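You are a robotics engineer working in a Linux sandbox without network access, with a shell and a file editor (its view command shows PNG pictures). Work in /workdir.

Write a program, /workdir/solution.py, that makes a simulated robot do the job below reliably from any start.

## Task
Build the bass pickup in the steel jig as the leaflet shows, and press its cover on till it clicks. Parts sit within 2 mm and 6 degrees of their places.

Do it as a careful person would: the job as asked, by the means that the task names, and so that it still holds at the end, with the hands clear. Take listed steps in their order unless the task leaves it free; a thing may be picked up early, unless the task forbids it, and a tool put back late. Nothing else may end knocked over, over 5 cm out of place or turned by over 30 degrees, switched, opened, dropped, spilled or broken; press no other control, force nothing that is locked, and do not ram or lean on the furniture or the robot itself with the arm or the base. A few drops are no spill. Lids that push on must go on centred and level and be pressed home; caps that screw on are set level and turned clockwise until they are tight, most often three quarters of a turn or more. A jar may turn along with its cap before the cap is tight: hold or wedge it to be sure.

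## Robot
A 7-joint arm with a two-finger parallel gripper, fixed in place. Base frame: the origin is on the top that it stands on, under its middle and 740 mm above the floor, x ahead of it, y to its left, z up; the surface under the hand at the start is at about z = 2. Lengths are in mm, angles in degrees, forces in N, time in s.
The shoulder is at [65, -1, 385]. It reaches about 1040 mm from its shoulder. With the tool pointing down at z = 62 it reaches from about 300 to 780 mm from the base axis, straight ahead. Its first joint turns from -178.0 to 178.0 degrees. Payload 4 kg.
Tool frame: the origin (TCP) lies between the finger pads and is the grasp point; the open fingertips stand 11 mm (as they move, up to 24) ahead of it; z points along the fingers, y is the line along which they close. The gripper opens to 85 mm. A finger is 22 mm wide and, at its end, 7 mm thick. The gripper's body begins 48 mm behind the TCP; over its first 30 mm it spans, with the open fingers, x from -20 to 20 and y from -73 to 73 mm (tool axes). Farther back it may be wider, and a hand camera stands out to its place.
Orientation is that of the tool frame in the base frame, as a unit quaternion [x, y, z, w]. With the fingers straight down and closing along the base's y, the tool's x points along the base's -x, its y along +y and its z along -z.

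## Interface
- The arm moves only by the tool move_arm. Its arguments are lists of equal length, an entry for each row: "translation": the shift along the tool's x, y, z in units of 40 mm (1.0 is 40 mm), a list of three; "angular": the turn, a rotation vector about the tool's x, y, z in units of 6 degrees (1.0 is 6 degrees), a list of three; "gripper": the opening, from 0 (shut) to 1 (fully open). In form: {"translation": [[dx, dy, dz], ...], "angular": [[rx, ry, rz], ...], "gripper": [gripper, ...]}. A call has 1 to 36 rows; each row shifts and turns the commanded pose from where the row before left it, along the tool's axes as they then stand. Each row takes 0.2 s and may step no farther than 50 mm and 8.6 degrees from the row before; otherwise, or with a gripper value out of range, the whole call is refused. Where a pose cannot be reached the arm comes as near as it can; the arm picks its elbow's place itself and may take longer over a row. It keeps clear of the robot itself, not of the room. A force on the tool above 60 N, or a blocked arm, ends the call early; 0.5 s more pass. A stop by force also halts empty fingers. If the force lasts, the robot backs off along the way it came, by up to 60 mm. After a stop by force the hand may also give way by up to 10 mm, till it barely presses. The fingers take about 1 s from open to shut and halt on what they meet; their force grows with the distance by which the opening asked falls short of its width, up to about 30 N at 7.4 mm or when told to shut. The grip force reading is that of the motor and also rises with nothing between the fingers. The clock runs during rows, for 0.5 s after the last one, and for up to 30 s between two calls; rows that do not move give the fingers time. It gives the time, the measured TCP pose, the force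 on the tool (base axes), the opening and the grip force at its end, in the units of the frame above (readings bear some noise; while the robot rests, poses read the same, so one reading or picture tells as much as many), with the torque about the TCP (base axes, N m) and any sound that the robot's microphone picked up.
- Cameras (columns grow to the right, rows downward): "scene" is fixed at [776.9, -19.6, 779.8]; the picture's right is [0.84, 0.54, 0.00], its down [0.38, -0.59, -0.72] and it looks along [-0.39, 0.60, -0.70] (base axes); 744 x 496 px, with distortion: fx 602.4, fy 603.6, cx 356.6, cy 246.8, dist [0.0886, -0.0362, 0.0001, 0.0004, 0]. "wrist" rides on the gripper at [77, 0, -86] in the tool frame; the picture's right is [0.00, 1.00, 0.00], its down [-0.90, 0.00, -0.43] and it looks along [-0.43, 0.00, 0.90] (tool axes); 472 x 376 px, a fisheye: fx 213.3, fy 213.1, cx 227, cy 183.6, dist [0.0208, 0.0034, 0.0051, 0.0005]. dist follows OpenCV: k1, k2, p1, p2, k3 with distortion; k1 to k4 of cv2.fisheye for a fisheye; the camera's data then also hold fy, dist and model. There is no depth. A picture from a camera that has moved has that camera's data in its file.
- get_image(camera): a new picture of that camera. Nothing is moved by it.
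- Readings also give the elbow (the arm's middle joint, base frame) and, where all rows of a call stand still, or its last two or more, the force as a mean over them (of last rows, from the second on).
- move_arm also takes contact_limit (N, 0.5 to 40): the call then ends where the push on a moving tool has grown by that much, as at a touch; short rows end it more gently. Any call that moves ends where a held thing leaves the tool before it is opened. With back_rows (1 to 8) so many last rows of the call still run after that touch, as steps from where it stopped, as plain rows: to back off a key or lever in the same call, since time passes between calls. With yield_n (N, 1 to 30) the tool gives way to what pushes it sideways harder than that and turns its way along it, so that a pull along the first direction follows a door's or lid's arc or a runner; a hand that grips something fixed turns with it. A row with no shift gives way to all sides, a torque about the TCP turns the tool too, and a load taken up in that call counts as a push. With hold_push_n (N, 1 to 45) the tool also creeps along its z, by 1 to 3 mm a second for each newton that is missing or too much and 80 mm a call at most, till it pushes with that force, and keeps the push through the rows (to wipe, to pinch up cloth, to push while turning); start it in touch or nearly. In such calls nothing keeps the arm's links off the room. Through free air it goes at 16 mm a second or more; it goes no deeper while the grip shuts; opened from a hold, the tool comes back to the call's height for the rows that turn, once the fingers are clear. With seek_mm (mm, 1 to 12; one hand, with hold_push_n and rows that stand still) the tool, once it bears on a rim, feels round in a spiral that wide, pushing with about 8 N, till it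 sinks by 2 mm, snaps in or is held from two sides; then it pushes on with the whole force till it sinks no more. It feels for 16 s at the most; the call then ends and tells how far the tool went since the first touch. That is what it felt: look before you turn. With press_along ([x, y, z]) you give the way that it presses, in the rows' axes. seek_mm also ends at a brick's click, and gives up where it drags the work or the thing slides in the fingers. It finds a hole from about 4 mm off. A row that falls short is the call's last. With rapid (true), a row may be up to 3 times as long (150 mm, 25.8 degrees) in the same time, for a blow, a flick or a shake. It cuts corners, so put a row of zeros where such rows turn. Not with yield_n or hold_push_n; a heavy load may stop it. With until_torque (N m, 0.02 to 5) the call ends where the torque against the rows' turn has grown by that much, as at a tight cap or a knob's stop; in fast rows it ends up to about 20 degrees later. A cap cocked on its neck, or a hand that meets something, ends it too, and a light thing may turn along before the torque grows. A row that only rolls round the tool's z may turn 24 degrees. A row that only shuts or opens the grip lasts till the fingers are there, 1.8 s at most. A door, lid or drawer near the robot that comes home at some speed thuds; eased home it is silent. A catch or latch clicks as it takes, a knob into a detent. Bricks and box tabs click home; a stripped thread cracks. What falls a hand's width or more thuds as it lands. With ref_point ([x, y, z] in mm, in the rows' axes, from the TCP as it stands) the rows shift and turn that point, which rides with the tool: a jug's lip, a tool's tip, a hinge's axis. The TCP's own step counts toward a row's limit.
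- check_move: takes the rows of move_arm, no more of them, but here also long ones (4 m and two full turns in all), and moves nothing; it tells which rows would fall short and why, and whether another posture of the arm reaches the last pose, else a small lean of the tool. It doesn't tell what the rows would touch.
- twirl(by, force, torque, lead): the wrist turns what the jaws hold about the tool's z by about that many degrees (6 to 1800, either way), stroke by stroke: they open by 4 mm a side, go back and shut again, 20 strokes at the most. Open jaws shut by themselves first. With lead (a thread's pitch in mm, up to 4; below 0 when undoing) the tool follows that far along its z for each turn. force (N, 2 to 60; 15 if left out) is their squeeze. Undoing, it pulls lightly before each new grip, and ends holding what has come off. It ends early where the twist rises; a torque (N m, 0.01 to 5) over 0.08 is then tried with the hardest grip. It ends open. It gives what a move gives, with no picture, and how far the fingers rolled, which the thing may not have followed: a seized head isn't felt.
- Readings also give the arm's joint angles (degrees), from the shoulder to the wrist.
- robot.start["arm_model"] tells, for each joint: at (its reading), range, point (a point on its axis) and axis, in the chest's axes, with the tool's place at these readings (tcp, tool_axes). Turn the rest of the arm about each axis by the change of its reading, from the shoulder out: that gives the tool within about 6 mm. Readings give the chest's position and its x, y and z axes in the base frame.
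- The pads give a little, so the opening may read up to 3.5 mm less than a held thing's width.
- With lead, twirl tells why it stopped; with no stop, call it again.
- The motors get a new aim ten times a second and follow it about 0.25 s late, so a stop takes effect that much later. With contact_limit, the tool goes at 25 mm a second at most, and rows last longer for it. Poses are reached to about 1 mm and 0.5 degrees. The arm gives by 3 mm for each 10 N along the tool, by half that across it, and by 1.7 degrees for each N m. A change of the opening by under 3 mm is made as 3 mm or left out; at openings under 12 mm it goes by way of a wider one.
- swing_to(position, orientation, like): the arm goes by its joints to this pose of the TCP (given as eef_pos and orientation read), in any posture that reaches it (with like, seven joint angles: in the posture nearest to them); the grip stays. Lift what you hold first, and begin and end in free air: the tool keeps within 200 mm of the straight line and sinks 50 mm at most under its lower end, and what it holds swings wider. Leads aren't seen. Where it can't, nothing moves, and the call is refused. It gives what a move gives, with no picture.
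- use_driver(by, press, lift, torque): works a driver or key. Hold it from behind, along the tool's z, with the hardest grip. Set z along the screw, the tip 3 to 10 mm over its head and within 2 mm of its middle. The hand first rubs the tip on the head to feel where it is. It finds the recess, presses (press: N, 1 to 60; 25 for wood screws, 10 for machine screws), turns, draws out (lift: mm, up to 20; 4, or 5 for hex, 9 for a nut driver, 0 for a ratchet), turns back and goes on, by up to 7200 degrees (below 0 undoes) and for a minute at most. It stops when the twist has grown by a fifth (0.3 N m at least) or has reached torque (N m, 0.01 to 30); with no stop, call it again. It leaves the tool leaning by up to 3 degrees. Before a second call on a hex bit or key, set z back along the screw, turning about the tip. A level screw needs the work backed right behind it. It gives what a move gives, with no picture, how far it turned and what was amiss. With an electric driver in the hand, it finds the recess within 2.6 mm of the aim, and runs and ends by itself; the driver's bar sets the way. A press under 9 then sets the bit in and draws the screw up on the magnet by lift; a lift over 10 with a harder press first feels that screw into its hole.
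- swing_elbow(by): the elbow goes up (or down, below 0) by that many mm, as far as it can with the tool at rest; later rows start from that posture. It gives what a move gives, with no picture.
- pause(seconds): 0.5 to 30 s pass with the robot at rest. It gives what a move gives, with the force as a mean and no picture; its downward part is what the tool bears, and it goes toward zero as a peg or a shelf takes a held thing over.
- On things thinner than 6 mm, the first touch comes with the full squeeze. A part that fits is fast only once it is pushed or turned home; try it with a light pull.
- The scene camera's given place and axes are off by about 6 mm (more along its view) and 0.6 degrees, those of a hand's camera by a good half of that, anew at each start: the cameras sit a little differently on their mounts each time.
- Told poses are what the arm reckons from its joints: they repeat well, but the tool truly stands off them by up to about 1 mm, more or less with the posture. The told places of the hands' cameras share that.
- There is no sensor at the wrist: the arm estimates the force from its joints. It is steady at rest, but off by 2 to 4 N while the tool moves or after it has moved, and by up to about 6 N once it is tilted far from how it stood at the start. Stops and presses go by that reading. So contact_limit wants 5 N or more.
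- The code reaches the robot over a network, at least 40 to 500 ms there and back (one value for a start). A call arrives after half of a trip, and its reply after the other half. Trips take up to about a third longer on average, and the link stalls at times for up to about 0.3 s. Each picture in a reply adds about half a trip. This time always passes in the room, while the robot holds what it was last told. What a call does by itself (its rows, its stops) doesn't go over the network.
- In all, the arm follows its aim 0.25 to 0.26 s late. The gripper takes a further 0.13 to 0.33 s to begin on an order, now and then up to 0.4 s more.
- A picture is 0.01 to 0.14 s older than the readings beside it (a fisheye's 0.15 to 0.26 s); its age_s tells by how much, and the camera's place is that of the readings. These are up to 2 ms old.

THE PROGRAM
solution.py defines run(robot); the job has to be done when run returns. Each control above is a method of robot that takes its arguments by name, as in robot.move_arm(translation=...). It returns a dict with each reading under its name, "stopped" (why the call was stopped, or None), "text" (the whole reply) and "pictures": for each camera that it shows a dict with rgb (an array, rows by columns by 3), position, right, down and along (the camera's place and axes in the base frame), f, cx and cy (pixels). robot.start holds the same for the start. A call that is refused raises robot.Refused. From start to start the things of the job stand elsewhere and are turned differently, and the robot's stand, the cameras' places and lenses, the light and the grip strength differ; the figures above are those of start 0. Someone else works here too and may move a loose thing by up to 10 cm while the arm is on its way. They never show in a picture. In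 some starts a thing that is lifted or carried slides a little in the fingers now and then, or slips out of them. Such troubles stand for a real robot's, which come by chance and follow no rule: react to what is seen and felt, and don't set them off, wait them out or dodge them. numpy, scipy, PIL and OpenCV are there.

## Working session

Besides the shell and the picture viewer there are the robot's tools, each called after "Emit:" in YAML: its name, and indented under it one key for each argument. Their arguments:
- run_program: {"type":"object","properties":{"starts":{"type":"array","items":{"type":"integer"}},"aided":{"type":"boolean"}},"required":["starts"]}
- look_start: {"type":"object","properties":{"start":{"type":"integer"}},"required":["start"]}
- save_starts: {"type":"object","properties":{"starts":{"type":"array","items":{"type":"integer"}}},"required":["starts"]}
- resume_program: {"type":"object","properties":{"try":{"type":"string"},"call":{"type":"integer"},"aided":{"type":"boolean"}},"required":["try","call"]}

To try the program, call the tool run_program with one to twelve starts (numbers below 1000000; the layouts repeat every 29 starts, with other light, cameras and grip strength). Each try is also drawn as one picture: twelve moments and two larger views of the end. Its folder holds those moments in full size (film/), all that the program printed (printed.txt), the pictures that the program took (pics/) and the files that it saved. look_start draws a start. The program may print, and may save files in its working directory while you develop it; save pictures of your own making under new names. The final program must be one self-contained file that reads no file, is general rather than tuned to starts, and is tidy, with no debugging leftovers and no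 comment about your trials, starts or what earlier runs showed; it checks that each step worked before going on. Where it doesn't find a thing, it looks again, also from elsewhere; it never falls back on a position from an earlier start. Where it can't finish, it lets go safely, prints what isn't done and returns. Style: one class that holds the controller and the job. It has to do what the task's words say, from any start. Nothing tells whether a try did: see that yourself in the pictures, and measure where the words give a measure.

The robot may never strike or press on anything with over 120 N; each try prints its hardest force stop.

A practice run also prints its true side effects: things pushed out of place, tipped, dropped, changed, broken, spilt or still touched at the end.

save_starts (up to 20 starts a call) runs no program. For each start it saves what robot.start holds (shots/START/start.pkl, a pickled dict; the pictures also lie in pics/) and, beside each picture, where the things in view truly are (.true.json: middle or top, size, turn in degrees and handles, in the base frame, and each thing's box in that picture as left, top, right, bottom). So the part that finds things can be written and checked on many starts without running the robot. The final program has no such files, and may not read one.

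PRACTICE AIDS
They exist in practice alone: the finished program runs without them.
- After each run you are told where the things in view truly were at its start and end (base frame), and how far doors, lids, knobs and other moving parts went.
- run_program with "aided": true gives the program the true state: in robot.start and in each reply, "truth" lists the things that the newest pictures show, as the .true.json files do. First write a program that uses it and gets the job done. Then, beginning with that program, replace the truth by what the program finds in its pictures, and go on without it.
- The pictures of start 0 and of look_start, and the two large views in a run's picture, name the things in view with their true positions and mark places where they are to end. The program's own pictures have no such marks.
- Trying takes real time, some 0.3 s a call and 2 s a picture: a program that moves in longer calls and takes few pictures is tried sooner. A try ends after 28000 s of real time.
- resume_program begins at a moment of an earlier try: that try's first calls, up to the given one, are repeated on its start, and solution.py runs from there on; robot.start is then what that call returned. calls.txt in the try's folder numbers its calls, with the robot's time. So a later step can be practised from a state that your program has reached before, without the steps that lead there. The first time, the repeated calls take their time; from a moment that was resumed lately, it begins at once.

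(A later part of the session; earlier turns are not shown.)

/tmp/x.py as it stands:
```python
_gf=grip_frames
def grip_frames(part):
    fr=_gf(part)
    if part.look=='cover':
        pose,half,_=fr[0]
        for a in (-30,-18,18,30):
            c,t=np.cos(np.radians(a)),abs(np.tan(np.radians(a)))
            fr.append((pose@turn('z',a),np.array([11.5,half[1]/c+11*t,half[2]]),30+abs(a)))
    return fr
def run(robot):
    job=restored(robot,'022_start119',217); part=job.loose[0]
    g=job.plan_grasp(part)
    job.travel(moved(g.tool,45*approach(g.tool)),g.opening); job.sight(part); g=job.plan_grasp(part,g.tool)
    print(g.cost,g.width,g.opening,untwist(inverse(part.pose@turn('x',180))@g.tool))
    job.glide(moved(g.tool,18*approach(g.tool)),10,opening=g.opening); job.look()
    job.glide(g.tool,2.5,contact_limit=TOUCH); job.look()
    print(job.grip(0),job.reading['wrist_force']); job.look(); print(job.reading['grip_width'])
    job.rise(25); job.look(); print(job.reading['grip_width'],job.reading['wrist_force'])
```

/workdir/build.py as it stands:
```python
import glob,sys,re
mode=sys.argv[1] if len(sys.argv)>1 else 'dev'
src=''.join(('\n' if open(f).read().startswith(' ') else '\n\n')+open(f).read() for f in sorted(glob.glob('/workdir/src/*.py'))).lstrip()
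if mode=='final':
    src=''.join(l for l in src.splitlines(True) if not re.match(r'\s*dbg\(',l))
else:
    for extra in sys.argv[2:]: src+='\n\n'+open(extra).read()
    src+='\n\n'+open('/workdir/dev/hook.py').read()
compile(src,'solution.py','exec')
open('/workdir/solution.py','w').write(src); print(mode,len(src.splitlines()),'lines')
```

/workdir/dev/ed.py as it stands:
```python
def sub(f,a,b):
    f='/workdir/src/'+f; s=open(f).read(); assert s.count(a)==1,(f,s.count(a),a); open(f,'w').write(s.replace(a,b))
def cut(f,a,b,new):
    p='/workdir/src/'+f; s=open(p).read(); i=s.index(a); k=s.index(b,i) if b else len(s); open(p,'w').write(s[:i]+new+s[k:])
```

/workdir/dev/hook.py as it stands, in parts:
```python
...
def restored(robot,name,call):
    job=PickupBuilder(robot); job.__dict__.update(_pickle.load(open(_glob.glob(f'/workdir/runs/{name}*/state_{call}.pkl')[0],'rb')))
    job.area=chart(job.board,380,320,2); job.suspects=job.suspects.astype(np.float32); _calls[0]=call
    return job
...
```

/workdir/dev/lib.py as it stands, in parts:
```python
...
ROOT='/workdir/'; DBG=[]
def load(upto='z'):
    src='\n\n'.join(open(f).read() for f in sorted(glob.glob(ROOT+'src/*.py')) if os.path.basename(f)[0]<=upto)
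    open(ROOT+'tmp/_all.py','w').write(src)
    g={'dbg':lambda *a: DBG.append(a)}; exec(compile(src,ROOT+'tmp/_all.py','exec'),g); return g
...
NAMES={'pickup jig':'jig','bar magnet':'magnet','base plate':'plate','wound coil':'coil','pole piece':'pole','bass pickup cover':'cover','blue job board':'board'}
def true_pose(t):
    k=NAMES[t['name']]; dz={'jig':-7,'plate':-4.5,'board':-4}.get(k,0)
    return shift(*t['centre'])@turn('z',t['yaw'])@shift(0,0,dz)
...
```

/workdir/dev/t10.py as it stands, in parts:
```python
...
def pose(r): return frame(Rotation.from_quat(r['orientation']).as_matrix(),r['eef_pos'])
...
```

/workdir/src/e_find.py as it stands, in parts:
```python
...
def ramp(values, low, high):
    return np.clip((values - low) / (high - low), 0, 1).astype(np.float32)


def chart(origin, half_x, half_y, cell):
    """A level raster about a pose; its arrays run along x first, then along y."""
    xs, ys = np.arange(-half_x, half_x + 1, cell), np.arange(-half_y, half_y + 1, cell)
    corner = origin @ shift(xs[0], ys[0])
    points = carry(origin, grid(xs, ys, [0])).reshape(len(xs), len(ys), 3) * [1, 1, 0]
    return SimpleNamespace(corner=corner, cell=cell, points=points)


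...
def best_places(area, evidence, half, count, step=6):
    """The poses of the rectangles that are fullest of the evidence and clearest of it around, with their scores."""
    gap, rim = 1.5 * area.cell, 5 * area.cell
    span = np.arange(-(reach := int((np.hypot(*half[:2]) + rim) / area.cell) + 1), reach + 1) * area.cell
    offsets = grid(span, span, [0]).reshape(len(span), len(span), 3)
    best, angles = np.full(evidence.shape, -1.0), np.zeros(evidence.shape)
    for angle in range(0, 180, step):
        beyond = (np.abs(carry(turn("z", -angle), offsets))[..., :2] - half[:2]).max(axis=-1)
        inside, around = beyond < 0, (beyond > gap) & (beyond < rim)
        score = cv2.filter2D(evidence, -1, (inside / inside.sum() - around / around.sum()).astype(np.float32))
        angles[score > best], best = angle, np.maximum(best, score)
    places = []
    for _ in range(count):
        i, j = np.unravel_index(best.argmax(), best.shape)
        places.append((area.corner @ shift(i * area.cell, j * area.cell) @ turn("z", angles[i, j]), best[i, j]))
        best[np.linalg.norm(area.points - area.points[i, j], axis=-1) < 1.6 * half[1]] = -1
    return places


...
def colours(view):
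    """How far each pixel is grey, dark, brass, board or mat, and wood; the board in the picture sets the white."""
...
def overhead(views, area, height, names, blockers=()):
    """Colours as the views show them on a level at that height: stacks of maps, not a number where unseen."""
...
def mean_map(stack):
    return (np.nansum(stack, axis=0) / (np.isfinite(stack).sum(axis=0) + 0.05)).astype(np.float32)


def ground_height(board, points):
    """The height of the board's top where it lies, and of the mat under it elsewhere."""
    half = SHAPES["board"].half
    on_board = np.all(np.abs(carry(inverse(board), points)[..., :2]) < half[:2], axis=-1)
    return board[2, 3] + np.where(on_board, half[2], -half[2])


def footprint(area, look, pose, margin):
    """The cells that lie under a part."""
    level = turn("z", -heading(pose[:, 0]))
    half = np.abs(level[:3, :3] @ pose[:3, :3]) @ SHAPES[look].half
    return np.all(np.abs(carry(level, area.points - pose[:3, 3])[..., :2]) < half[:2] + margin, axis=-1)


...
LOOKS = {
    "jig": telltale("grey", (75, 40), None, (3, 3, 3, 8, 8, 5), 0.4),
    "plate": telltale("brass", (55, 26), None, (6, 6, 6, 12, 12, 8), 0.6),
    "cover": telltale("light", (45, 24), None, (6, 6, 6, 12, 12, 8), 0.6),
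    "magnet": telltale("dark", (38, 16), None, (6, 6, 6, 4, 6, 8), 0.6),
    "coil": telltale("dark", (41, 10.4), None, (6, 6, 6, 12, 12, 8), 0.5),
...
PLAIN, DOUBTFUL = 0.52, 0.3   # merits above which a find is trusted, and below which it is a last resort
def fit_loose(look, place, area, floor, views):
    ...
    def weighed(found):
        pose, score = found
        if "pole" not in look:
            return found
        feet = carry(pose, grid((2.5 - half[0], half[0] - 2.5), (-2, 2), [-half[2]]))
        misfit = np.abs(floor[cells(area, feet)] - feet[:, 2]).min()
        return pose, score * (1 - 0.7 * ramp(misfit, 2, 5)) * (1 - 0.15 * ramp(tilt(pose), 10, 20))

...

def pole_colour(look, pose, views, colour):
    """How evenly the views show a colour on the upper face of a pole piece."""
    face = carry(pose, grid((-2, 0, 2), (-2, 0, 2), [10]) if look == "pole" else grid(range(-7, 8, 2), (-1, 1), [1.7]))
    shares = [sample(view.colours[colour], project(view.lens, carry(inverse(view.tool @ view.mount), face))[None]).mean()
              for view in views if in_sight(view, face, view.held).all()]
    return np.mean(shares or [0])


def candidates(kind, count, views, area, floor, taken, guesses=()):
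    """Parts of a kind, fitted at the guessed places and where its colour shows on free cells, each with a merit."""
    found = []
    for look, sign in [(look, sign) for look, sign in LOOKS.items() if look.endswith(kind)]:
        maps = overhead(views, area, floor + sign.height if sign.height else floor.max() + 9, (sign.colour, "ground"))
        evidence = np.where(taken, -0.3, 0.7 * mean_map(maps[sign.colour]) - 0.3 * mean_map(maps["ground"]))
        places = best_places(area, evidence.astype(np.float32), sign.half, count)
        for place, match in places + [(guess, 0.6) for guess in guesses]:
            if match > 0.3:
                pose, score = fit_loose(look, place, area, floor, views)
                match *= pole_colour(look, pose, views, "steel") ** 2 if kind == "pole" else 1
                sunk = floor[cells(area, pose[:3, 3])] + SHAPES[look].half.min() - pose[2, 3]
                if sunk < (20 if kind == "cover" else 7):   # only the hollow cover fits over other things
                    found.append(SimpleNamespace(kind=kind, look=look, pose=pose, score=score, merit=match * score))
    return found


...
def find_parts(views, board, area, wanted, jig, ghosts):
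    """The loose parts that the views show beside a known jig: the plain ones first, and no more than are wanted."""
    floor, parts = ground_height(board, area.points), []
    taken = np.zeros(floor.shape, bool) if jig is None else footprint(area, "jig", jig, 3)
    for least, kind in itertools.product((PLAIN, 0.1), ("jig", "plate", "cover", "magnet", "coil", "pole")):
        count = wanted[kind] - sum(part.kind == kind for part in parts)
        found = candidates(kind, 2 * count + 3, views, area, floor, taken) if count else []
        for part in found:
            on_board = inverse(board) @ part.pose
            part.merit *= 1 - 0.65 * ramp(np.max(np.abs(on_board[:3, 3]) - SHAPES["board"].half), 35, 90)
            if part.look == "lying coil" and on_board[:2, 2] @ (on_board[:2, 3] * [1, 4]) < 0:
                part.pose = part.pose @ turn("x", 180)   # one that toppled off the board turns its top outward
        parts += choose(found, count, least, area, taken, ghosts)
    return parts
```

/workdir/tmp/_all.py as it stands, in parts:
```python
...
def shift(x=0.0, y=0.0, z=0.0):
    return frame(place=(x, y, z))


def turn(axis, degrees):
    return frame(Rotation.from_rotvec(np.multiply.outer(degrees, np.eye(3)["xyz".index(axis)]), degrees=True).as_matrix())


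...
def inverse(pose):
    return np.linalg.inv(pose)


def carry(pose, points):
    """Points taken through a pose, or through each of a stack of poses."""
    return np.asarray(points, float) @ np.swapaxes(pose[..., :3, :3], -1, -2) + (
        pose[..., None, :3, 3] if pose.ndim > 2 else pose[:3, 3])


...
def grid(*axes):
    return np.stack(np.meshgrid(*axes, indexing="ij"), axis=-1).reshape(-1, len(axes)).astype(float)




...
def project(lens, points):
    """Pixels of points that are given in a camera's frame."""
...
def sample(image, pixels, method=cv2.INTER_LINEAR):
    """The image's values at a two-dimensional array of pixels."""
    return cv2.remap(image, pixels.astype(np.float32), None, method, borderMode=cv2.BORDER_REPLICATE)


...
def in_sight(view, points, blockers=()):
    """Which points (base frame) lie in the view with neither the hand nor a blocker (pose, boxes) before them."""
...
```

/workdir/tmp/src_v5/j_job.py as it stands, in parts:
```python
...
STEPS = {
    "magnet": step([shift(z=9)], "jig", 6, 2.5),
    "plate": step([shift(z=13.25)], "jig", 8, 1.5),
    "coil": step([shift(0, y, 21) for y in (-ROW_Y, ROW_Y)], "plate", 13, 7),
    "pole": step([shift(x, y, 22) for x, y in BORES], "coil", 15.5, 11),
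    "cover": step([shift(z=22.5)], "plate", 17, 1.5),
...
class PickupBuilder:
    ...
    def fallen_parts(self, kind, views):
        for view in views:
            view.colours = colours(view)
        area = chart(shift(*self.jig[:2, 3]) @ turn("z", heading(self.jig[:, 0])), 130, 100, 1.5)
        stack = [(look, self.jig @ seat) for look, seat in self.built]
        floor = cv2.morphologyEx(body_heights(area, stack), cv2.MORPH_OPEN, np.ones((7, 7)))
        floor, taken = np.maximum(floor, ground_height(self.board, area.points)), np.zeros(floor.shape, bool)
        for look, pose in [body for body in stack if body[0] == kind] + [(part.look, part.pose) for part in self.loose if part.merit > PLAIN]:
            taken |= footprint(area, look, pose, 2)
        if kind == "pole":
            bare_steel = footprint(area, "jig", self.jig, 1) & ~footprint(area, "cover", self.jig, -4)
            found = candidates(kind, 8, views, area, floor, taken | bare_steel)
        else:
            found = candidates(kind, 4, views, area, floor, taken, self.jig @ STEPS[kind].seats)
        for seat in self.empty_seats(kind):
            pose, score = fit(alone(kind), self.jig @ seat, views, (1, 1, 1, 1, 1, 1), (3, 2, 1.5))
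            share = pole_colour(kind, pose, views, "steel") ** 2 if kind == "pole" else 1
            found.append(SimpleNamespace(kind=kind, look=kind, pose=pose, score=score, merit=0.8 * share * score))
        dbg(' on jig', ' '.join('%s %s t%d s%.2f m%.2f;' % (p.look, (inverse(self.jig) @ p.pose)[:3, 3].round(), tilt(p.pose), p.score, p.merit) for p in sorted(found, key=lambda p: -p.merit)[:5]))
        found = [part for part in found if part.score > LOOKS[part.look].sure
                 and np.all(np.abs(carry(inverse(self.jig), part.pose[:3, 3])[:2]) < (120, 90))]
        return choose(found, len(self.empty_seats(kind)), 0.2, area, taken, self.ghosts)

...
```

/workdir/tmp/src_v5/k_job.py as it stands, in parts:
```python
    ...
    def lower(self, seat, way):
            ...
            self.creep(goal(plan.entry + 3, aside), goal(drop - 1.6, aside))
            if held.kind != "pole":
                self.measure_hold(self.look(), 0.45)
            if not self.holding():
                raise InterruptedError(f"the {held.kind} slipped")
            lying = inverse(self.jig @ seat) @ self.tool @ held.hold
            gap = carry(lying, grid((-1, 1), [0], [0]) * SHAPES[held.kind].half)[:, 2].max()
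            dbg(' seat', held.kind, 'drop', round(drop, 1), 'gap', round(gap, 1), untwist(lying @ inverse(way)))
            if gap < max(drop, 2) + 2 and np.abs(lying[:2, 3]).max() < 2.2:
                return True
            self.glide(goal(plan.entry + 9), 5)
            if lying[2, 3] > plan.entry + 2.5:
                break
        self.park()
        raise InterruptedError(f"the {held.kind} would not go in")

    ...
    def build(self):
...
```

```bash
cd /workdir/dev; cat > v_tmp.py <<'E'
from lib import *
np.set_printoptions(precision=2,suppress=True,linewidth=200)
R=pickle.load(open(ROOT+'tmp/feat.pkl','rb'))
def row(r): return '%s %d rk%d m%.2f s%.2f st%.2f gr%.2f b%.2f g%.2f sides %s t%d/%d d%.1f %s merit %.2f'%(r['name'][:3]+r['name'][9:],r['call'],r['rank'],r['m'],r['sc'],r['steel'],r['grey'],r['b'],r['g'],np.array(r['sides']),r['tilt'],r['truetilt'],r['d'],r['at'].round(),r['m']*r['sc']*r['steel']**2)
L=[r for r in R if r['look']=='lying pole']
print('TRUE lying'); 
for r in L:
    if r['d']<4 and r['truetilt']>30: print(row(r))
F=[r for r in L if r['d']>14 and abs(r['at'][0])<270 and abs(r['at'][1])<160]; F.sort(key=lambda r:-r['m']*r['sc']*r['steel']**2)
print('FALSE',len(F))
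for r in F[:22]: print(row(r))
print(np.percentile([[r['m'],r['sc'],r['steel'],r['b'],r['g'],max(r['sides'])] for r in F[:200]],[5,25,50,75,95],axis=0))
E
python v_tmp.py
```

```text
TRUE lying
022124 18 rk0 m0.96 s0.57 st1.00 gr1.00 b0.09 g0.04 sides [0. 0.] t0/90 d0.5 [ -61. -131.    2.] merit 0.54
022124 18 rk1 m0.85 s0.67 st1.00 gr1.00 b0.07 g0.02 sides [0. 0.] t0/90 d1.3 [-248.  -45.    1.] merit 0.57
022124 18 rk5 m0.74 s0.49 st0.90 gr0.87 b0.12 g0.04 sides [0. 0.] t0/90 d3.5 [ -61. -127.    1.] merit 0.30
022124 18 rk20 m0.67 s0.66 st1.00 gr1.00 b0.07 g0.02 sides [0. 0.] t0/90 d1.4 [-248.  -45.    1.] merit 0.44
022124 18 rk24 m0.66 s0.55 st0.91 gr0.92 b0.09 g0.03 sides [0. 0.] t0/90 d3.4 [-244.  -45.    1.] merit 0.30
022126 18 rk0 m0.97 s0.56 st1.00 gr1.00 b0.03 g0.02 sides [0. 0.] t0/90 d1.3 [  18. -132.    1.] merit 0.54
022126 18 rk1 m0.75 s0.56 st1.00 gr1.00 b0.03 g0.02 sides [0. 0.] t0/90 d1.3 [  18. -132.    1.] merit 0.42
025129 123 rk0 m0.92 s0.53 st0.99 gr0.99 b0.06 g-0.00 sides [0. 0.] t26/90 d2.6 [-64.  -0.  12.] merit 0.47
025129 123 rk1 m0.85 s0.59 st0.99 gr1.00 b0.00 g0.02 sides [0.01 0.02] t0/90 d2.4 [-249.  -43.    1.] merit 0.49
025129 123 rk5 m0.62 s0.51 st0.88 gr0.94 b0.03 g0.02 sides [0.   0.01] t0/90 d3.9 [-245.  -42.    1.] merit 0.25
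025129 255 rk1 m0.87 s0.54 st0.99 gr1.00 b-0.01 g0.02 sides [0.   0.01] t0/90 d2.4 [-249.  -43.    2.] merit 0.46
025129 255 rk3 m0.70 s0.54 st0.99 gr1.00 b-0.01 g0.02 sides [0.   0.01] t0/90 d2.4 [-249.  -43.    2.] merit 0.37
025130 18 rk0 m0.86 s0.53 st1.00 gr1.00 b0.03 g0.01 sides [0.   0.01] t0/90 d1.1 [-251.   87.    1.] merit 0.45
025130 18 rk2 m0.67 s0.51 st1.00 gr1.00 b0.03 g0.01 sides [0.   0.01] t0/90 d1.2 [-251.   87.    1.] merit 0.34
025136 18 rk0 m0.85 s0.57 st1.00 gr1.00 b0.01 g0.02 sides [0.   0.01] t0/90 d1.2 [-249.  -88.    2.] merit 0.49
025136 18 rk1 m0.83 s0.52 st0.99 gr1.00 b0.02 g0.02 sides [0. 0.] t0/90 d1.3 [-250.  -20.    1.] merit 0.43
025136 18 rk10 m0.66 s0.55 st0.87 gr0.89 b0.05 g0.04 sides [0. 0.] t0/90 d3.6 [-245.  -88.    1.] merit 0.28
025136 18 rk14 m0.65 s0.52 st0.99 gr1.00 b0.02 g0.02 sides [0. 0.] t0/90 d1.3 [-250.  -20.    1.] merit 0.33
025136 18 rk24 m0.62 s0.58 st1.00 gr1.00 b0.01 g0.02 sides [0.   0.01] t0/90 d1.9 [-250.  -88.    1.] merit 0.36
025136 51 rk0 m0.86 s0.60 st1.00 gr1.00 b0.03 g0.02 sides [0.   0.01] t0/90 d2.0 [-249.  -89.    1.] merit 0.52
025136 51 rk1 m0.85 s0.60 st1.00 gr1.00 b-0.01 g0.01 sides [0. 0.] t0/90 d1.1 [-251.  -18.    1.] merit 0.51
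025136 51 rk7 m0.68 s0.52 st0.88 gr0.93 b0.05 g0.03 sides [0. 0.] t0/90 d3.8 [-245.  -89.    1.] merit 0.28
025136 51 rk16 m0.66 s0.55 st1.00 gr1.00 b0.01 g0.02 sides [0.   0.01] t0/90 d0.4 [-251.  -19.    1.] merit 0.36
025143 223 rk0 m0.71 s0.56 st0.95 gr1.00 b0.02 g0.04 sides [0. 0.] t0/90 d2.0 [-260. -112.    2.] merit 0.36
025143 254 rk0 m0.72 s0.47 st0.97 gr1.00 b0.01 g0.02 sides [0. 0.] t0/90 d0.8 [-261. -112.    1.] merit 0.32
025143 254 rk17 m0.57 s0.47 st0.97 gr1.00 b0.01 g0.02 sides [0. 0.] t0/90 d0.9 [-261. -112.    1.] merit 0.25
025144 18 rk0 m0.94 s0.76 st1.00 gr1.00 b-0.06 g0.03 sides [0. 0.] t0/90 d1.9 [-127.  132.    1.] merit 0.71
025144 18 rk1 m0.68 s0.65 st0.88 gr0.93 b-0.01 g0.04 sides [0. 0.] t0/90 d2.4 [-127.  128.    1.] merit 0.34
025144 18 rk2 m0.67 s0.75 st1.00 gr1.00 b-0.06 g0.03 sides [0. 0.] t0/90 d2.0 [-127.  132.    1.] merit 0.50
025144 70 rk0 m0.92 s0.72 st1.00 gr1.00 b-0.07 g0.04 sides [0. 0.] t0/90 d1.6 [-126.  131.    2.] merit 0.66
025144 70 rk1 m0.70 s0.62 st0.89 gr0.94 b-0.03 g0.04 sides [0. 0.] t0/90 d2.8 [-127.  127.    2.] merit 0.35
025144 70 rk2 m0.63 s0.71 st1.00 gr1.00 b-0.07 g0.04 sides [0. 0.] t0/90 d1.6 [-126.  131.    2.] merit 0.44
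026116 18 rk0 m0.84 s0.51 st1.00 gr1.00 b0.02 g0.00 sides [0.03 0.06] t0/90 d2.0 [-255.  109.    0.] merit 0.43
026116 18 rk4 m0.62 s0.52 st1.00 gr1.00 b0.02 g0.00 sides [0.02 0.07] t0/90 d2.2 [-255.  109.    0.] merit 0.32
026117 18 rk0 m0.94 s0.54 st1.00 gr1.00 b0.06 g0.02 sides [0. 0.] t0/90 d2.0 [-163. -131.    1.] merit 0.50
026117 18 rk4 m0.62 s0.57 st0.99 gr1.00 b0.06 g0.03 sides [0. 0.] t0/90 d2.6 [-163. -131.   -0.] merit 0.35
026117 221 rk0 m0.92 s0.55 st0.90 gr0.89 b0.07 g0.09 sides [0. 0.] t0/90 d3.3 [-191. -150.    1.] merit 0.41
026117 221 rk2 m0.69 s0.47 st0.88 gr0.93 b0.04 g0.07 sides [0. 0.] t27/90 d3.6 [-188. -145.    4.] merit 0.25
026117 221 rk7 m0.61 s0.55 st0.89 gr0.88 b0.07 g0.09 sides [0. 0.] t0/90 d3.8 [-191. -150.    1.] merit 0.26
026127 18 rk0 m0.96 s0.72 st1.00 gr1.00 b-0.06 g0.03 sides [0.   0.01] t0/90 d1.8 [-99. 132.   1.] merit 0.69
026127 18 rk1 m0.95 s0.78 st1.00 gr1.00 b-0.06 g0.04 sides [0.   0.02] t0/90 d1.8 [-160.  131.    2.] merit 0.74
026127 18 rk2 m0.72 s0.65 st0.90 gr0.94 b-0.02 g0.04 sides [0.   0.01] t0/90 d2.9 [-160.  127.    2.] merit 0.38
026127 18 rk3 m0.71 s0.72 st1.00 gr1.00 b-0.07 g0.03 sides [0.   0.01] t0/90 d1.8 [-99. 132.   1.] merit 0.51
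026127 18 rk5 m0.69 s0.64 st0.86 gr0.92 b-0.02 g0.04 sides [0.   0.01] t0/90 d3.4 [-99. 127.   2.] merit 0.33
026127 18 rk7 m0.64 s0.78 st1.00 gr1.00 b-0.06 g0.04 sides [0.   0.02] t0/90 d1.8 [-160.  131.    2.] merit 0.50
026129 18 rk0 m0.88 s0.45 st0.99 gr1.00 b0.01 g0.02 sides [0. 0.] t0/90 d2.6 [-249.  -43.    1.] merit 0.39
026133 18 rk0 m0.97 s0.56 st1.00 gr1.00 b0.08 g0.03 sides [0. 0.] t0/90 d1.5 [ -96. -131.    3.] merit 0.55
026133 18 rk1 m0.85 s0.56 st1.00 gr1.00 b0.07 g0.03 sides [0. 0.] t0/90 d0.3 [-248.    6.    2.] merit 0.47
026133 18 rk5 m0.67 s0.40 st1.00 gr0.99 b0.07 g0.04 sides [0. 0.] t26/90 d2.3 [-249.    5.    3.] merit 0.27
026133 18 rk6 m0.67 s0.54 st0.90 gr0.95 b0.08 g0.04 sides [0. 0.] t0/90 d3.9 [-245.    5.    1.] merit 0.29
026133 18 rk7 m0.67 s0.56 st1.00 gr1.00 b0.08 g0.03 sides [0. 0.] t0/90 d1.5 [ -96. -131.    3.] merit 0.38
026133 69 rk0 m0.97 s0.60 st1.00 gr1.00 b0.08 g0.03 sides [0. 0.] t0/90 d1.3 [ -96. -131.    2.] merit 0.58
026133 69 rk1 m0.86 s0.58 st1.00 gr1.00 b0.07 g0.03 sides [0. 0.] t0/90 d0.6 [-248.    6.    1.] merit 0.50
026133 69 rk9 m0.68 s0.60 st1.00 gr1.00 b0.08 g0.03 sides [0. 0.] t0/90 d1.2 [ -96. -131.    2.] merit 0.40
026133 69 rk20 m0.66 s0.50 st0.92 gr0.97 b0.09 g0.03 sides [0. 0.] t0/90 d3.9 [-244.    7.    1.] merit 0.28
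026133 235 rk0 m0.87 s0.47 st0.97 gr1.00 b0.05 g0.04 sides [0.   0.02] t26/90 d3.8 [-248.    6.    5.] merit 0.39
026134 18 rk0 m0.94 s0.43 st1.00 gr0.99 b0.08 g0.03 sides [0. 0.] t0/90 d2.3 [-210. -131.    0.] merit 0.41
026134 18 rk1 m0.69 s0.42 st0.85 gr0.89 b0.10 g0.05 sides [0. 0.] t0/90 d2.5 [-211. -127.    1.] merit 0.21
026134 18 rk3 m0.63 s0.43 st1.00 gr0.99 b0.08 g0.03 sides [0. 0.] t0/90 d2.3 [-210. -131.    0.] merit 0.27
FALSE 1306
022119 18 rk0 m0.83 s0.45 st1.00 gr1.00 b-0.00 g0.03 sides [0.   0.81] t0/0 d241.9 [ 227. -121.    0.] merit 0.37
022119 255 rk3 m0.77 s0.45 st1.00 gr1.00 b0.04 g0.03 sides [0.  0.8] t0/0 d210.2 [ 225. -115.    8.] merit 0.35
022119 18 rk7 m0.74 s0.46 st1.00 gr1.00 b-0.01 g0.03 sides [0.  0.8] t0/0 d235.5 [ 225. -115.    8.] merit 0.34
026118 18 rk0 m0.81 s0.40 st1.00 gr1.00 b-0.02 g-0.02 sides [0.   0.98] t0/0 d192.4 [248. -37.   0.] merit 0.32
025148 18 rk2 m0.81 s0.36 st1.00 gr1.00 b-0.06 g0.03 sides [0.   0.71] t0/0 d239.9 [ 225. -120.    1.] merit 0.29
022119 18 rk2 m0.81 s0.33 st1.00 gr1.00 b-0.01 g0.03 sides [0.  0.6] t41/0 d243.2 [ 220. -125.    6.] merit 0.26
025148 18 rk0 m0.84 s0.31 st1.00 gr1.00 b-0.06 g0.03 sides [0.   0.66] t0/0 d244.5 [ 221. -126.    1.] merit 0.26
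025148 18 rk5 m0.75 s0.35 st1.00 gr1.00 b-0.06 g0.03 sides [0.   0.63] t0/0 d266.9 [ 201. -154.    1.] merit 0.26
025148 18 rk4 m0.78 s0.33 st1.00 gr1.00 b-0.06 g0.03 sides [0.   0.59] t0/0 d260.9 [ 206. -147.    1.] merit 0.26
022124 18 rk2 m0.81 s0.48 st0.81 gr0.95 b-0.05 g0.03 sides [0.77 0.46] t27/90 d56.2 [-209.  -84.   12.] merit 0.26
025148 18 rk1 m0.81 s0.31 st1.00 gr1.00 b-0.06 g0.03 sides [0.   0.58] t0/0 d248.5 [ 217. -131.    1.] merit 0.25
025148 18 rk3 m0.80 s0.32 st1.00 gr1.00 b-0.06 g0.03 sides [0.   0.67] t0/0 d253.8 [ 212. -138.    1.] merit 0.25
022119 18 rk4 m0.79 s0.31 st1.00 gr1.00 b-0.01 g0.03 sides [0.01 0.74] t0/0 d254.4 [ 214. -138.    0.] merit 0.25
022119 255 rk8 m0.63 s0.47 st0.91 gr1.00 b-0.06 g0.04 sides [0.   0.74] t0/0 d212.7 [ 228. -111.    0.] merit 0.25
022119 18 rk1 m0.81 s0.30 st1.00 gr1.00 b0.00 g0.03 sides [0.   0.57] t0/0 d259.3 [ 209. -144.    0.] merit 0.25
026133 69 rk2 m0.77 s0.68 st0.69 gr1.00 b-0.16 g0.15 sides [0.07 0.01] t0/0 d60.4 [-193.   67.   10.] merit 0.25
022119 18 rk6 m0.77 s0.32 st1.00 gr1.00 b-0.01 g0.03 sides [0.01 0.71] t0/0 d252.0 [ 216. -135.    0.] merit 0.25
022119 255 rk1 m0.83 s0.29 st1.00 gr1.00 b0.04 g0.03 sides [0.   0.47] t0/0 d211.4 [ 219. -130.    0.] merit 0.24
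022119 18 rk5 m0.78 s0.31 st1.00 gr1.00 b0.00 g0.03 sides [0.   0.68] t0/0 d267.7 [ 202. -154.    0.] merit 0.24
025129 255 rk4 m0.63 s0.39 st1.00 gr1.00 b0.03 g0.02 sides [0.   0.95] t0/0 d190.3 [229. -53.   1.] merit 0.24
022119 18 rk3 m0.80 s0.30 st1.00 gr1.00 b0.00 g0.03 sides [0.   0.54] t0/0 d261.2 [ 208. -146.    0.] merit 0.24
025136 18 rk2 m0.72 s0.45 st0.86 gr0.97 b-0.09 g0.03 sides [0.   0.71] t0/90 d43.7 [-205.  -84.    9.] merit 0.24
[[ 0.57  0.3   0.6  -0.16  0.01  0.35]
 [ 0.61  0.38  0.66 -0.11  0.03  0.6 ]
 [ 0.65  0.43  0.71 -0.08  0.03  0.71]
 [ 0.7   0.46  0.81 -0.04  0.04  0.81]
 [ 0.8   0.55  1.    0.04  0.13  0.98]]
```

```bash
cd /workdir/dev; cp ../tmp/src_v5/e_find.py ../src/e_find.py; cat > trank.py <<'E'
from lib import *
import multiprocessing as mp
np.set_printoptions(precision=2,suppress=True,linewidth=200)
cv2.setNumThreads(1)
def places2(area, evidence, half, count, mode, step=12):
    gap, rim = 1.5 * area.cell, (5 if mode!='narrow' else 3.5) * area.cell
    span = np.arange(-(reach := int((np.hypot(*half[:2]) + rim) / area.cell) + 1), reach + 1) * area.cell
    offsets = grid(span, span, [0]).reshape(len(span), len(span), 3)
    best = np.full(evidence.shape, -1.0)
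    for angle in range(0, 180, step):
        o=carry(turn("z", -angle), offsets)
        beyond = (np.abs(o)[..., :2] - half[:2]).max(axis=-1)
        inside, around = beyond < 0, (beyond > gap) & (beyond < rim)
        f=lambda m: cv2.filter2D(evidence,-1,(m/m.sum()).astype(np.float32))
        if mode=='mean': score=f(inside)-f(around)
        else: score=f(inside)-np.maximum(*(f(around&(s*o[...,1]>half[1])&(np.abs(o[...,0])<half[0])) for s in(1,-1)))
        best=np.maximum(best,score)
    return best
def work(f):
    out=[]
    for name,call,b,jig,vs,T in pickle.load(open(f,'rb')):
        P=[t for t in T if t['name']=='pole piece' and 30<t['tilt']<150]
        if not P: continue
        for v in vs: v.colours=colours(v)
        area=chart(b,380,320,2); floor=ground_height(b,area.points); taken=footprint(area,'jig',jig,3)
        for t in T:
            k=NAMES.get(t['name'])
            if k in('plate','cover','magnet','coil'): taken|=footprint(area,k,true_pose(t),3)
        sign=LOOKS['lying pole']; maps=overhead(vs,area,floor+sign.height,(sign.colour,'ground'))
        ev=np.where(taken,-.3,.7*mean_map(maps[sign.colour])-.3*mean_map(maps['ground'])).astype(np.float32)
        th=ev-cv2.morphologyEx(ev,cv2.MORPH_OPEN,cv2.getStructuringElement(cv2.MORPH_ELLIPSE,(7,7)))
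        B=[places2(area,e,sign.half,0,m) for e,m in((ev,'mean'),(th,'mean'),(ev,'max'),(ev,'narrow'),(th,'max'))]
        D=[np.linalg.norm(area.points[...,:2]-t['centre'][:2],axis=-1) for t in T if t['name']=='pole piece']; far=np.min(D,axis=0)>16
        for t in P:
            d=np.linalg.norm(area.points[...,:2]-t['centre'][:2],axis=-1); row=[]
            for best in B:
                m=best[d<5].max(); n=cv2.connectedComponents(((best>m)&far).astype(np.uint8))[0]-1
                row+=[m,n,best[far].max()]
            out.append((name,call,t['tilt'],row))
    return out
if __name__=='__main__':
    with mp.Pool(2) as p: R=sum(p.map(work,sorted(glob.glob(ROOT+'runs/*/surv.pkl')),1),[])
    A=np.array([r[3] for r in R]); print(len(A)); print(np.percentile(A,[0,10,50,90,100],axis=0))
    for r in R:
        if r[3][1]>3: print(r[0],r[1],r[2],np.array(r[3]))
E
time OMP_NUM_THREADS=1 OPENBLAS_NUM_THREADS=1 python trank.py
```

```text
44
[[  -0.03    0.      0.57   -0.      0.      0.37   -0.      0.      0.45    0.      0.      0.43    0.      0.      0.35]
 [   0.05    0.      0.6     0.02    0.      0.42    0.06    0.      0.54    0.06    0.      0.51    0.05    0.      0.4 ]
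 [   0.85    0.      0.65    0.82    0.      0.52    0.88    0.      0.63    0.88    0.      0.61    0.82    0.      0.58]
 [   0.9    26.6     0.72    0.9    39.9     0.62    0.95   46.1     0.71    0.95   77.3     0.7     0.91   50.1     0.7 ]
 [   0.93   62.      0.81    0.93  762.      0.71    0.97  227.      0.77    0.97  395.      0.77    0.94 1006.      0.77]]
025_start130 223 119 [ 0.14 32.    0.64  0.03 51.    0.61  0.03 56.    0.71  0.03 71.    0.68  0.03 41.    0.69]
025_start130 223 119 [-0.03  9.    0.64 -0.   14.    0.61  0.12 30.    0.71  0.12 80.    0.68  0.09 54.    0.69]
025_start130 223 119 [ -0.    34.     0.64   0.    75.     0.61  -0.    53.     0.71   0.   351.     0.68   0.    76.     0.69]
025_start130 223 120 [  0.01  39.     0.64   0.01  62.     0.61   0.01  99.     0.71   0.01 135.     0.68   0.01  88.     0.69]
025_start130 223 120 [ -0.    37.     0.64   0.   426.     0.61   0.   131.     0.71   0.   202.     0.68   0.   108.     0.69]
025_start130 223 120 [   0.     62.      0.64    0.    762.      0.61    0.    227.      0.71    0.    395.      0.68    0.   1006.      0.69]
026_start133 235 120 [ 0.5  14.    0.71  0.39  7.    0.51  0.49  6.    0.67  0.47  8.    0.62  0.39  2.    0.4 ]
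026_start133 294 119 [ 0.54 12.    0.71  0.37 11.    0.45  0.53  3.    0.61  0.52  1.    0.56  0.37  3.    0.41]
026_start133 326 119 [ 0.51 14.    0.71  0.42  6.    0.48  0.51  6.    0.64  0.5   4.    0.6   0.42  0.    0.41]
real	0m28.371s
user	0m47.823s
sys	0m0.825s
```

```bash
cd /workdir/dev; cat > e_tmp.py <<'E'
from ed import *
sub('e_find.py','ramp(misfit, 2, 5)','ramp(misfit, 3, 7)')
sub('e_find.py','axis=-1) < 1.6 * half[1]] = -1','axis=-1) < max(1.6 * half[1], 9)] = -1')
cut('e_find.py','def pole_colour(','def candidates(','''def colour_share(points, views, colour):
    """How far the views that show all of the points show a colour there."""
    shares = [sample(view.colours[colour], project(view.lens, carry(inverse(view.tool @ view.mount), points))[None]).mean()
              for view in views if in_sight(view, points, view.held).all()]
    return np.mean(shares or [0])


def pole_colour(look, pose, views, colour):
    """How evenly the views show a colour on the upper face of a pole piece."""
    face = grid((-2, 0, 2), (-2, 0, 2), [10]) if look == "pole" else grid(range(-7, 8, 2), (-1, 1), [1.7])
    return colour_share(carry(pose, face), views, colour)


def pole_likeness(look, pose, views):
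    """How much a find looks like a pole piece: steel all over and, if it lies, with no more steel beside it."""
    flanks = [carry(pose, grid(range(-6, 7, 3), [side], [0])) for side in (-9, 9) if look == "lying pole"]
    beside = max((colour_share(flank, views, "steel") for flank in flanks), default=0)
    return pole_colour(look, pose, views, "steel") ** 2 * (1 - 0.7 * beside)


''')
sub('e_find.py','''match *= pole_colour(look, pose, views, "steel") ** 2 if kind == "pole" else 1''','''match *= pole_likeness(look, pose, views) if kind == "pole" else 1''')
sub('e_find.py','''        found = candidates(kind, 2 * count + 3, views, area, floor, taken) if count else []
''','''        tries = 2 * count + (20 if kind == "pole" and least < PLAIN else 3)
        found = candidates(kind, tries, views, area, floor, taken) if count else []
''')
sub('j_job.py','''share = pole_colour(kind, pose, views, "steel") ** 2 if''','''share = pole_likeness(kind, pose, views) if''')
E
python e_tmp.py; cat > tsurv.py <<'E'
from lib import *
import multiprocessing as mp,time
np.set_printoptions(precision=0,suppress=True,linewidth=200)
cv2.setNumThreads(1)
def work(f):
    res=[]
    for name,call,b,jig,vs,T in pickle.load(open(f,'rb')):
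        if sys.argv[1:] and not any(a in name for a in sys.argv[1:]): continue
        for v in vs: v.colours=colours(v)
        T=[t for t in T if NAMES.get(t['name']) not in(None,'board','jig') and t['centre'][2]<70]
        loose=[t for t in T if np.any(np.abs(carry(inverse(jig),t['centre'])[:2])>(78,43))]
        wanted={k:sum(NAMES[t['name']]==k for t in loose) for k in STEPS}; wanted['jig']=0; t0=time.time()
        parts=find_parts(vs,b,chart(b,380,320,2),wanted,jig,[]); out=''
        for p in parts:
            t=min((t for t in loose if NAMES[t['name']]==p.kind),key=lambda t:np.linalg.norm(t['centre']-p.pose[:3,3]))
            e=(p.pose@shift(z={'plate':4.5}.get(p.kind,0)))[:3,3]-t['centre']
            if np.linalg.norm(e)>5: out+=' BAD %s %s at %s m%.2f|'%(p.look,e,carry(inverse(b),p.pose[:3,3]),p.merit)
            elif p.merit<.3: out+=' weak %s %.2f|'%(p.look,p.merit)
        if len(parts)<len(loose): out+=' MISSING %d'%(len(loose)-len(parts))
        if out: print(name,call,out,'%.0fs'%(time.time()-t0),flush=True)
        res.append(time.time()-t0)
    return res
if __name__=='__main__':
    with mp.Pool(2) as p: R=sum(p.map(work,sorted(glob.glob(ROOT+'runs/*/surv.pkl')),1),[])
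    print(len(R),np.mean(R),max(R))
E
time OMP_NUM_THREADS=1 OPENBLAS_NUM_THREADS=1 python tsurv.py | cut -c1-250
```

```text
Still running in the background as job /tmp/bash_jobs.1000/7980d7883f97 (pid 9064).
```

```bash
cat /tmp/bash_jobs.1000/7980d7883f97/stdout | cut -c1-200; cat /tmp/bash_jobs.1000/7980d7883f97/stderr
```

```text
025_start135 18  weak pole 0.25| 38s
026_start133 235  BAD pole [ 93. -32.  12.] at [-205.  -82.   13.] m0.15| 6s
026_start133 294  weak lying pole 0.21| 8s
026_start133 326  weak lying pole 0.15| 6s
61 22.967414461198402 45.99762272834778

real	11m45.533s
user	23m5.169s
sys	0m10.844s
```

```bash
cd /workdir/dev; cat > e_tmp.py <<'E'
from ed import *
sub('k_job.py','''            if gap < max(drop, 2) + 2 and np.abs''','''            if gap < max(drop, 4.5 if held.kind == "cover" else 2) + 2 and np.abs''')
E
python e_tmp.py; cd ..; cat > dev/x_resume.py <<'E'
def run(robot):
    job=restored(robot,_NAME,_STATE); job.reading=robot.start; job.aim=job.tool; job.held=None; job.opening=0; job.build()
E
(echo "_NAME='026_start133'; _STATE=209"; cat dev/x_resume.py) > /tmp/x.py; python build.py dev /tmp/x.py; sed -n 212,220p runs/026_start133/calls.txt | cut -c1-120; ls runs/026_start133
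```

```text
dev 1507 lines
212 422.7 s get_image
213 424.4 s move_arm
214 426.6 s move_arm
215 428.2 s move_arm
216 429.9 s move_arm
217 431.7 s move_arm
218 435.3 s move_arm
219 436.5 s pause
220 436.8 s get_image
calls.txt
dbg.txt
film
film.png
pics
printed.txt
solution.py
state_105.pkl
state_124.pkl
state_139.pkl
state_153.pkl
state_167.pkl
state_181.pkl
state_195.pkl
state_209.pkl
state_24.pkl
state_244.pkl
state_256.pkl
state_270.pkl
state_304.pkl
state_335.pkl
state_366.pkl
state_397.pkl
state_42.pkl
state_428.pkl
state_465.pkl
state_496.pkl
state_527.pkl
state_558.pkl
state_589.pkl
state_69.pkl
state_87.pkl
surv.pkl
tap.pkl
```

Emit:
resume_program:
  try: "026_start133"
  call: 216
  aided: true

```text
start 133: the program ran to its end; ended at 756 s after 168 calls; force stops 0; side effects: none; picture: runs/027_start133/film.png
truly, at the start (base frame, mm): pickup jig middle [689.0, 60.0, 23.0], turned 45.0 degrees; bar magnet middle [502.0, 14.0, 21.0], turned 45.0 degrees; base plate middle [641.0, 224.0, 18.0], turned -81.0 degrees; wound coil middle [833.0, 62.0, 14.0], turned -156.0 degrees; wound coil middle [884.0, 166.0, 17.0], turned -97.0 degrees; pole piece middle [693.0, -79.0, 7.0], turned -134.0 degrees; pole piece middle [793.0, 10.0, 12.0], turned -134.0 degrees; pole piece middle [545.0, -9.0, 20.0], turned -160.0 degrees; pole piece middle [561.0, -136.0, 20.0], turned -124.0 degrees; pole piece middle [530.0, -59.0, 20.0], turned 113.0 degrees; pole piece middle [728.0, 175.0, 20.0], turned -123.0 degrees; pole piece middle [737.0, -42.0, 12.0], turned -46.0 degrees; pole piece middle [489.0, -89.0, 7.0], turned -45.0 degrees; bass pickup cover middle [794.0, 230.0, 18.0], turned 154.0 degrees; blue job board middle [668.0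, 81.0, 10.0], turned 45.0 degrees; polish bottle middle [502.0, -177.0, 52.0], turned 45.0 degrees
truly, at the end (base frame, mm): pickup jig middle [690.0, 60.0, 23.0], turned 45.0 degrees; base plate middle [690.0, 61.0, 34.0], turned -135.0 degrees; pole piece middle [703.0, 88.0, 38.0], turned -60.0 degrees; pole piece middle [678.0, 33.0, 38.0], turned -136.0 degrees; pole piece middle [705.0, 59.0, 38.0], turned -120.0 degrees; pole piece middle [691.0, 46.0, 38.0], turned -79.0 degrees; pole piece middle [689.0, 75.0, 38.0], turned 137.0 degrees; pole piece middle [676.0, 61.0, 38.0], turned -137.0 degrees; pole piece middle [662.0, 48.0, 38.0], turned -58.0 degrees; pole piece middle [718.0, 73.0, 38.0], turned 139.0 degrees; bass pickup cover middle [690.0, 61.0, 38.0], turned -135.0 degrees; blue job board middle [668.0, 81.0, 10.0], turned 45.0 degrees; polish bottle middle [502.0, -177.0, 52.0], turned 45.0 degrees; fret oil bottle middle [551.0, -225.0, 43.0], turned 45.0 degrees; pick tin middle [443.0, -224.0, 30.0], turned 45.0 degrees; orange duster middle [352.0, -115.0, 22.0], its own corners [[295.0, -102.0, 1.0], [327.0, -33.0, 3.0], [363.0, -167.0, 31.0], [346.0, -212.0, 1.0]], 20% lying open
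Setback: the pole is not where it was.
Setback: stopped in row 4: the held thing left the tool; the commanded pose is now the measured one.
The pickup is built and its cover has clicked.
```

```bash
cd /workdir; (echo "_P={'pole':.07,'cover':.8}; _NEAR=130; _MOST=2; _SEED=1; _EARLY=1.0"; cat dev/x_slip.py) > /tmp/x.py; python build.py dev /tmp/x.py
```

```text
dev 1522 lines
```

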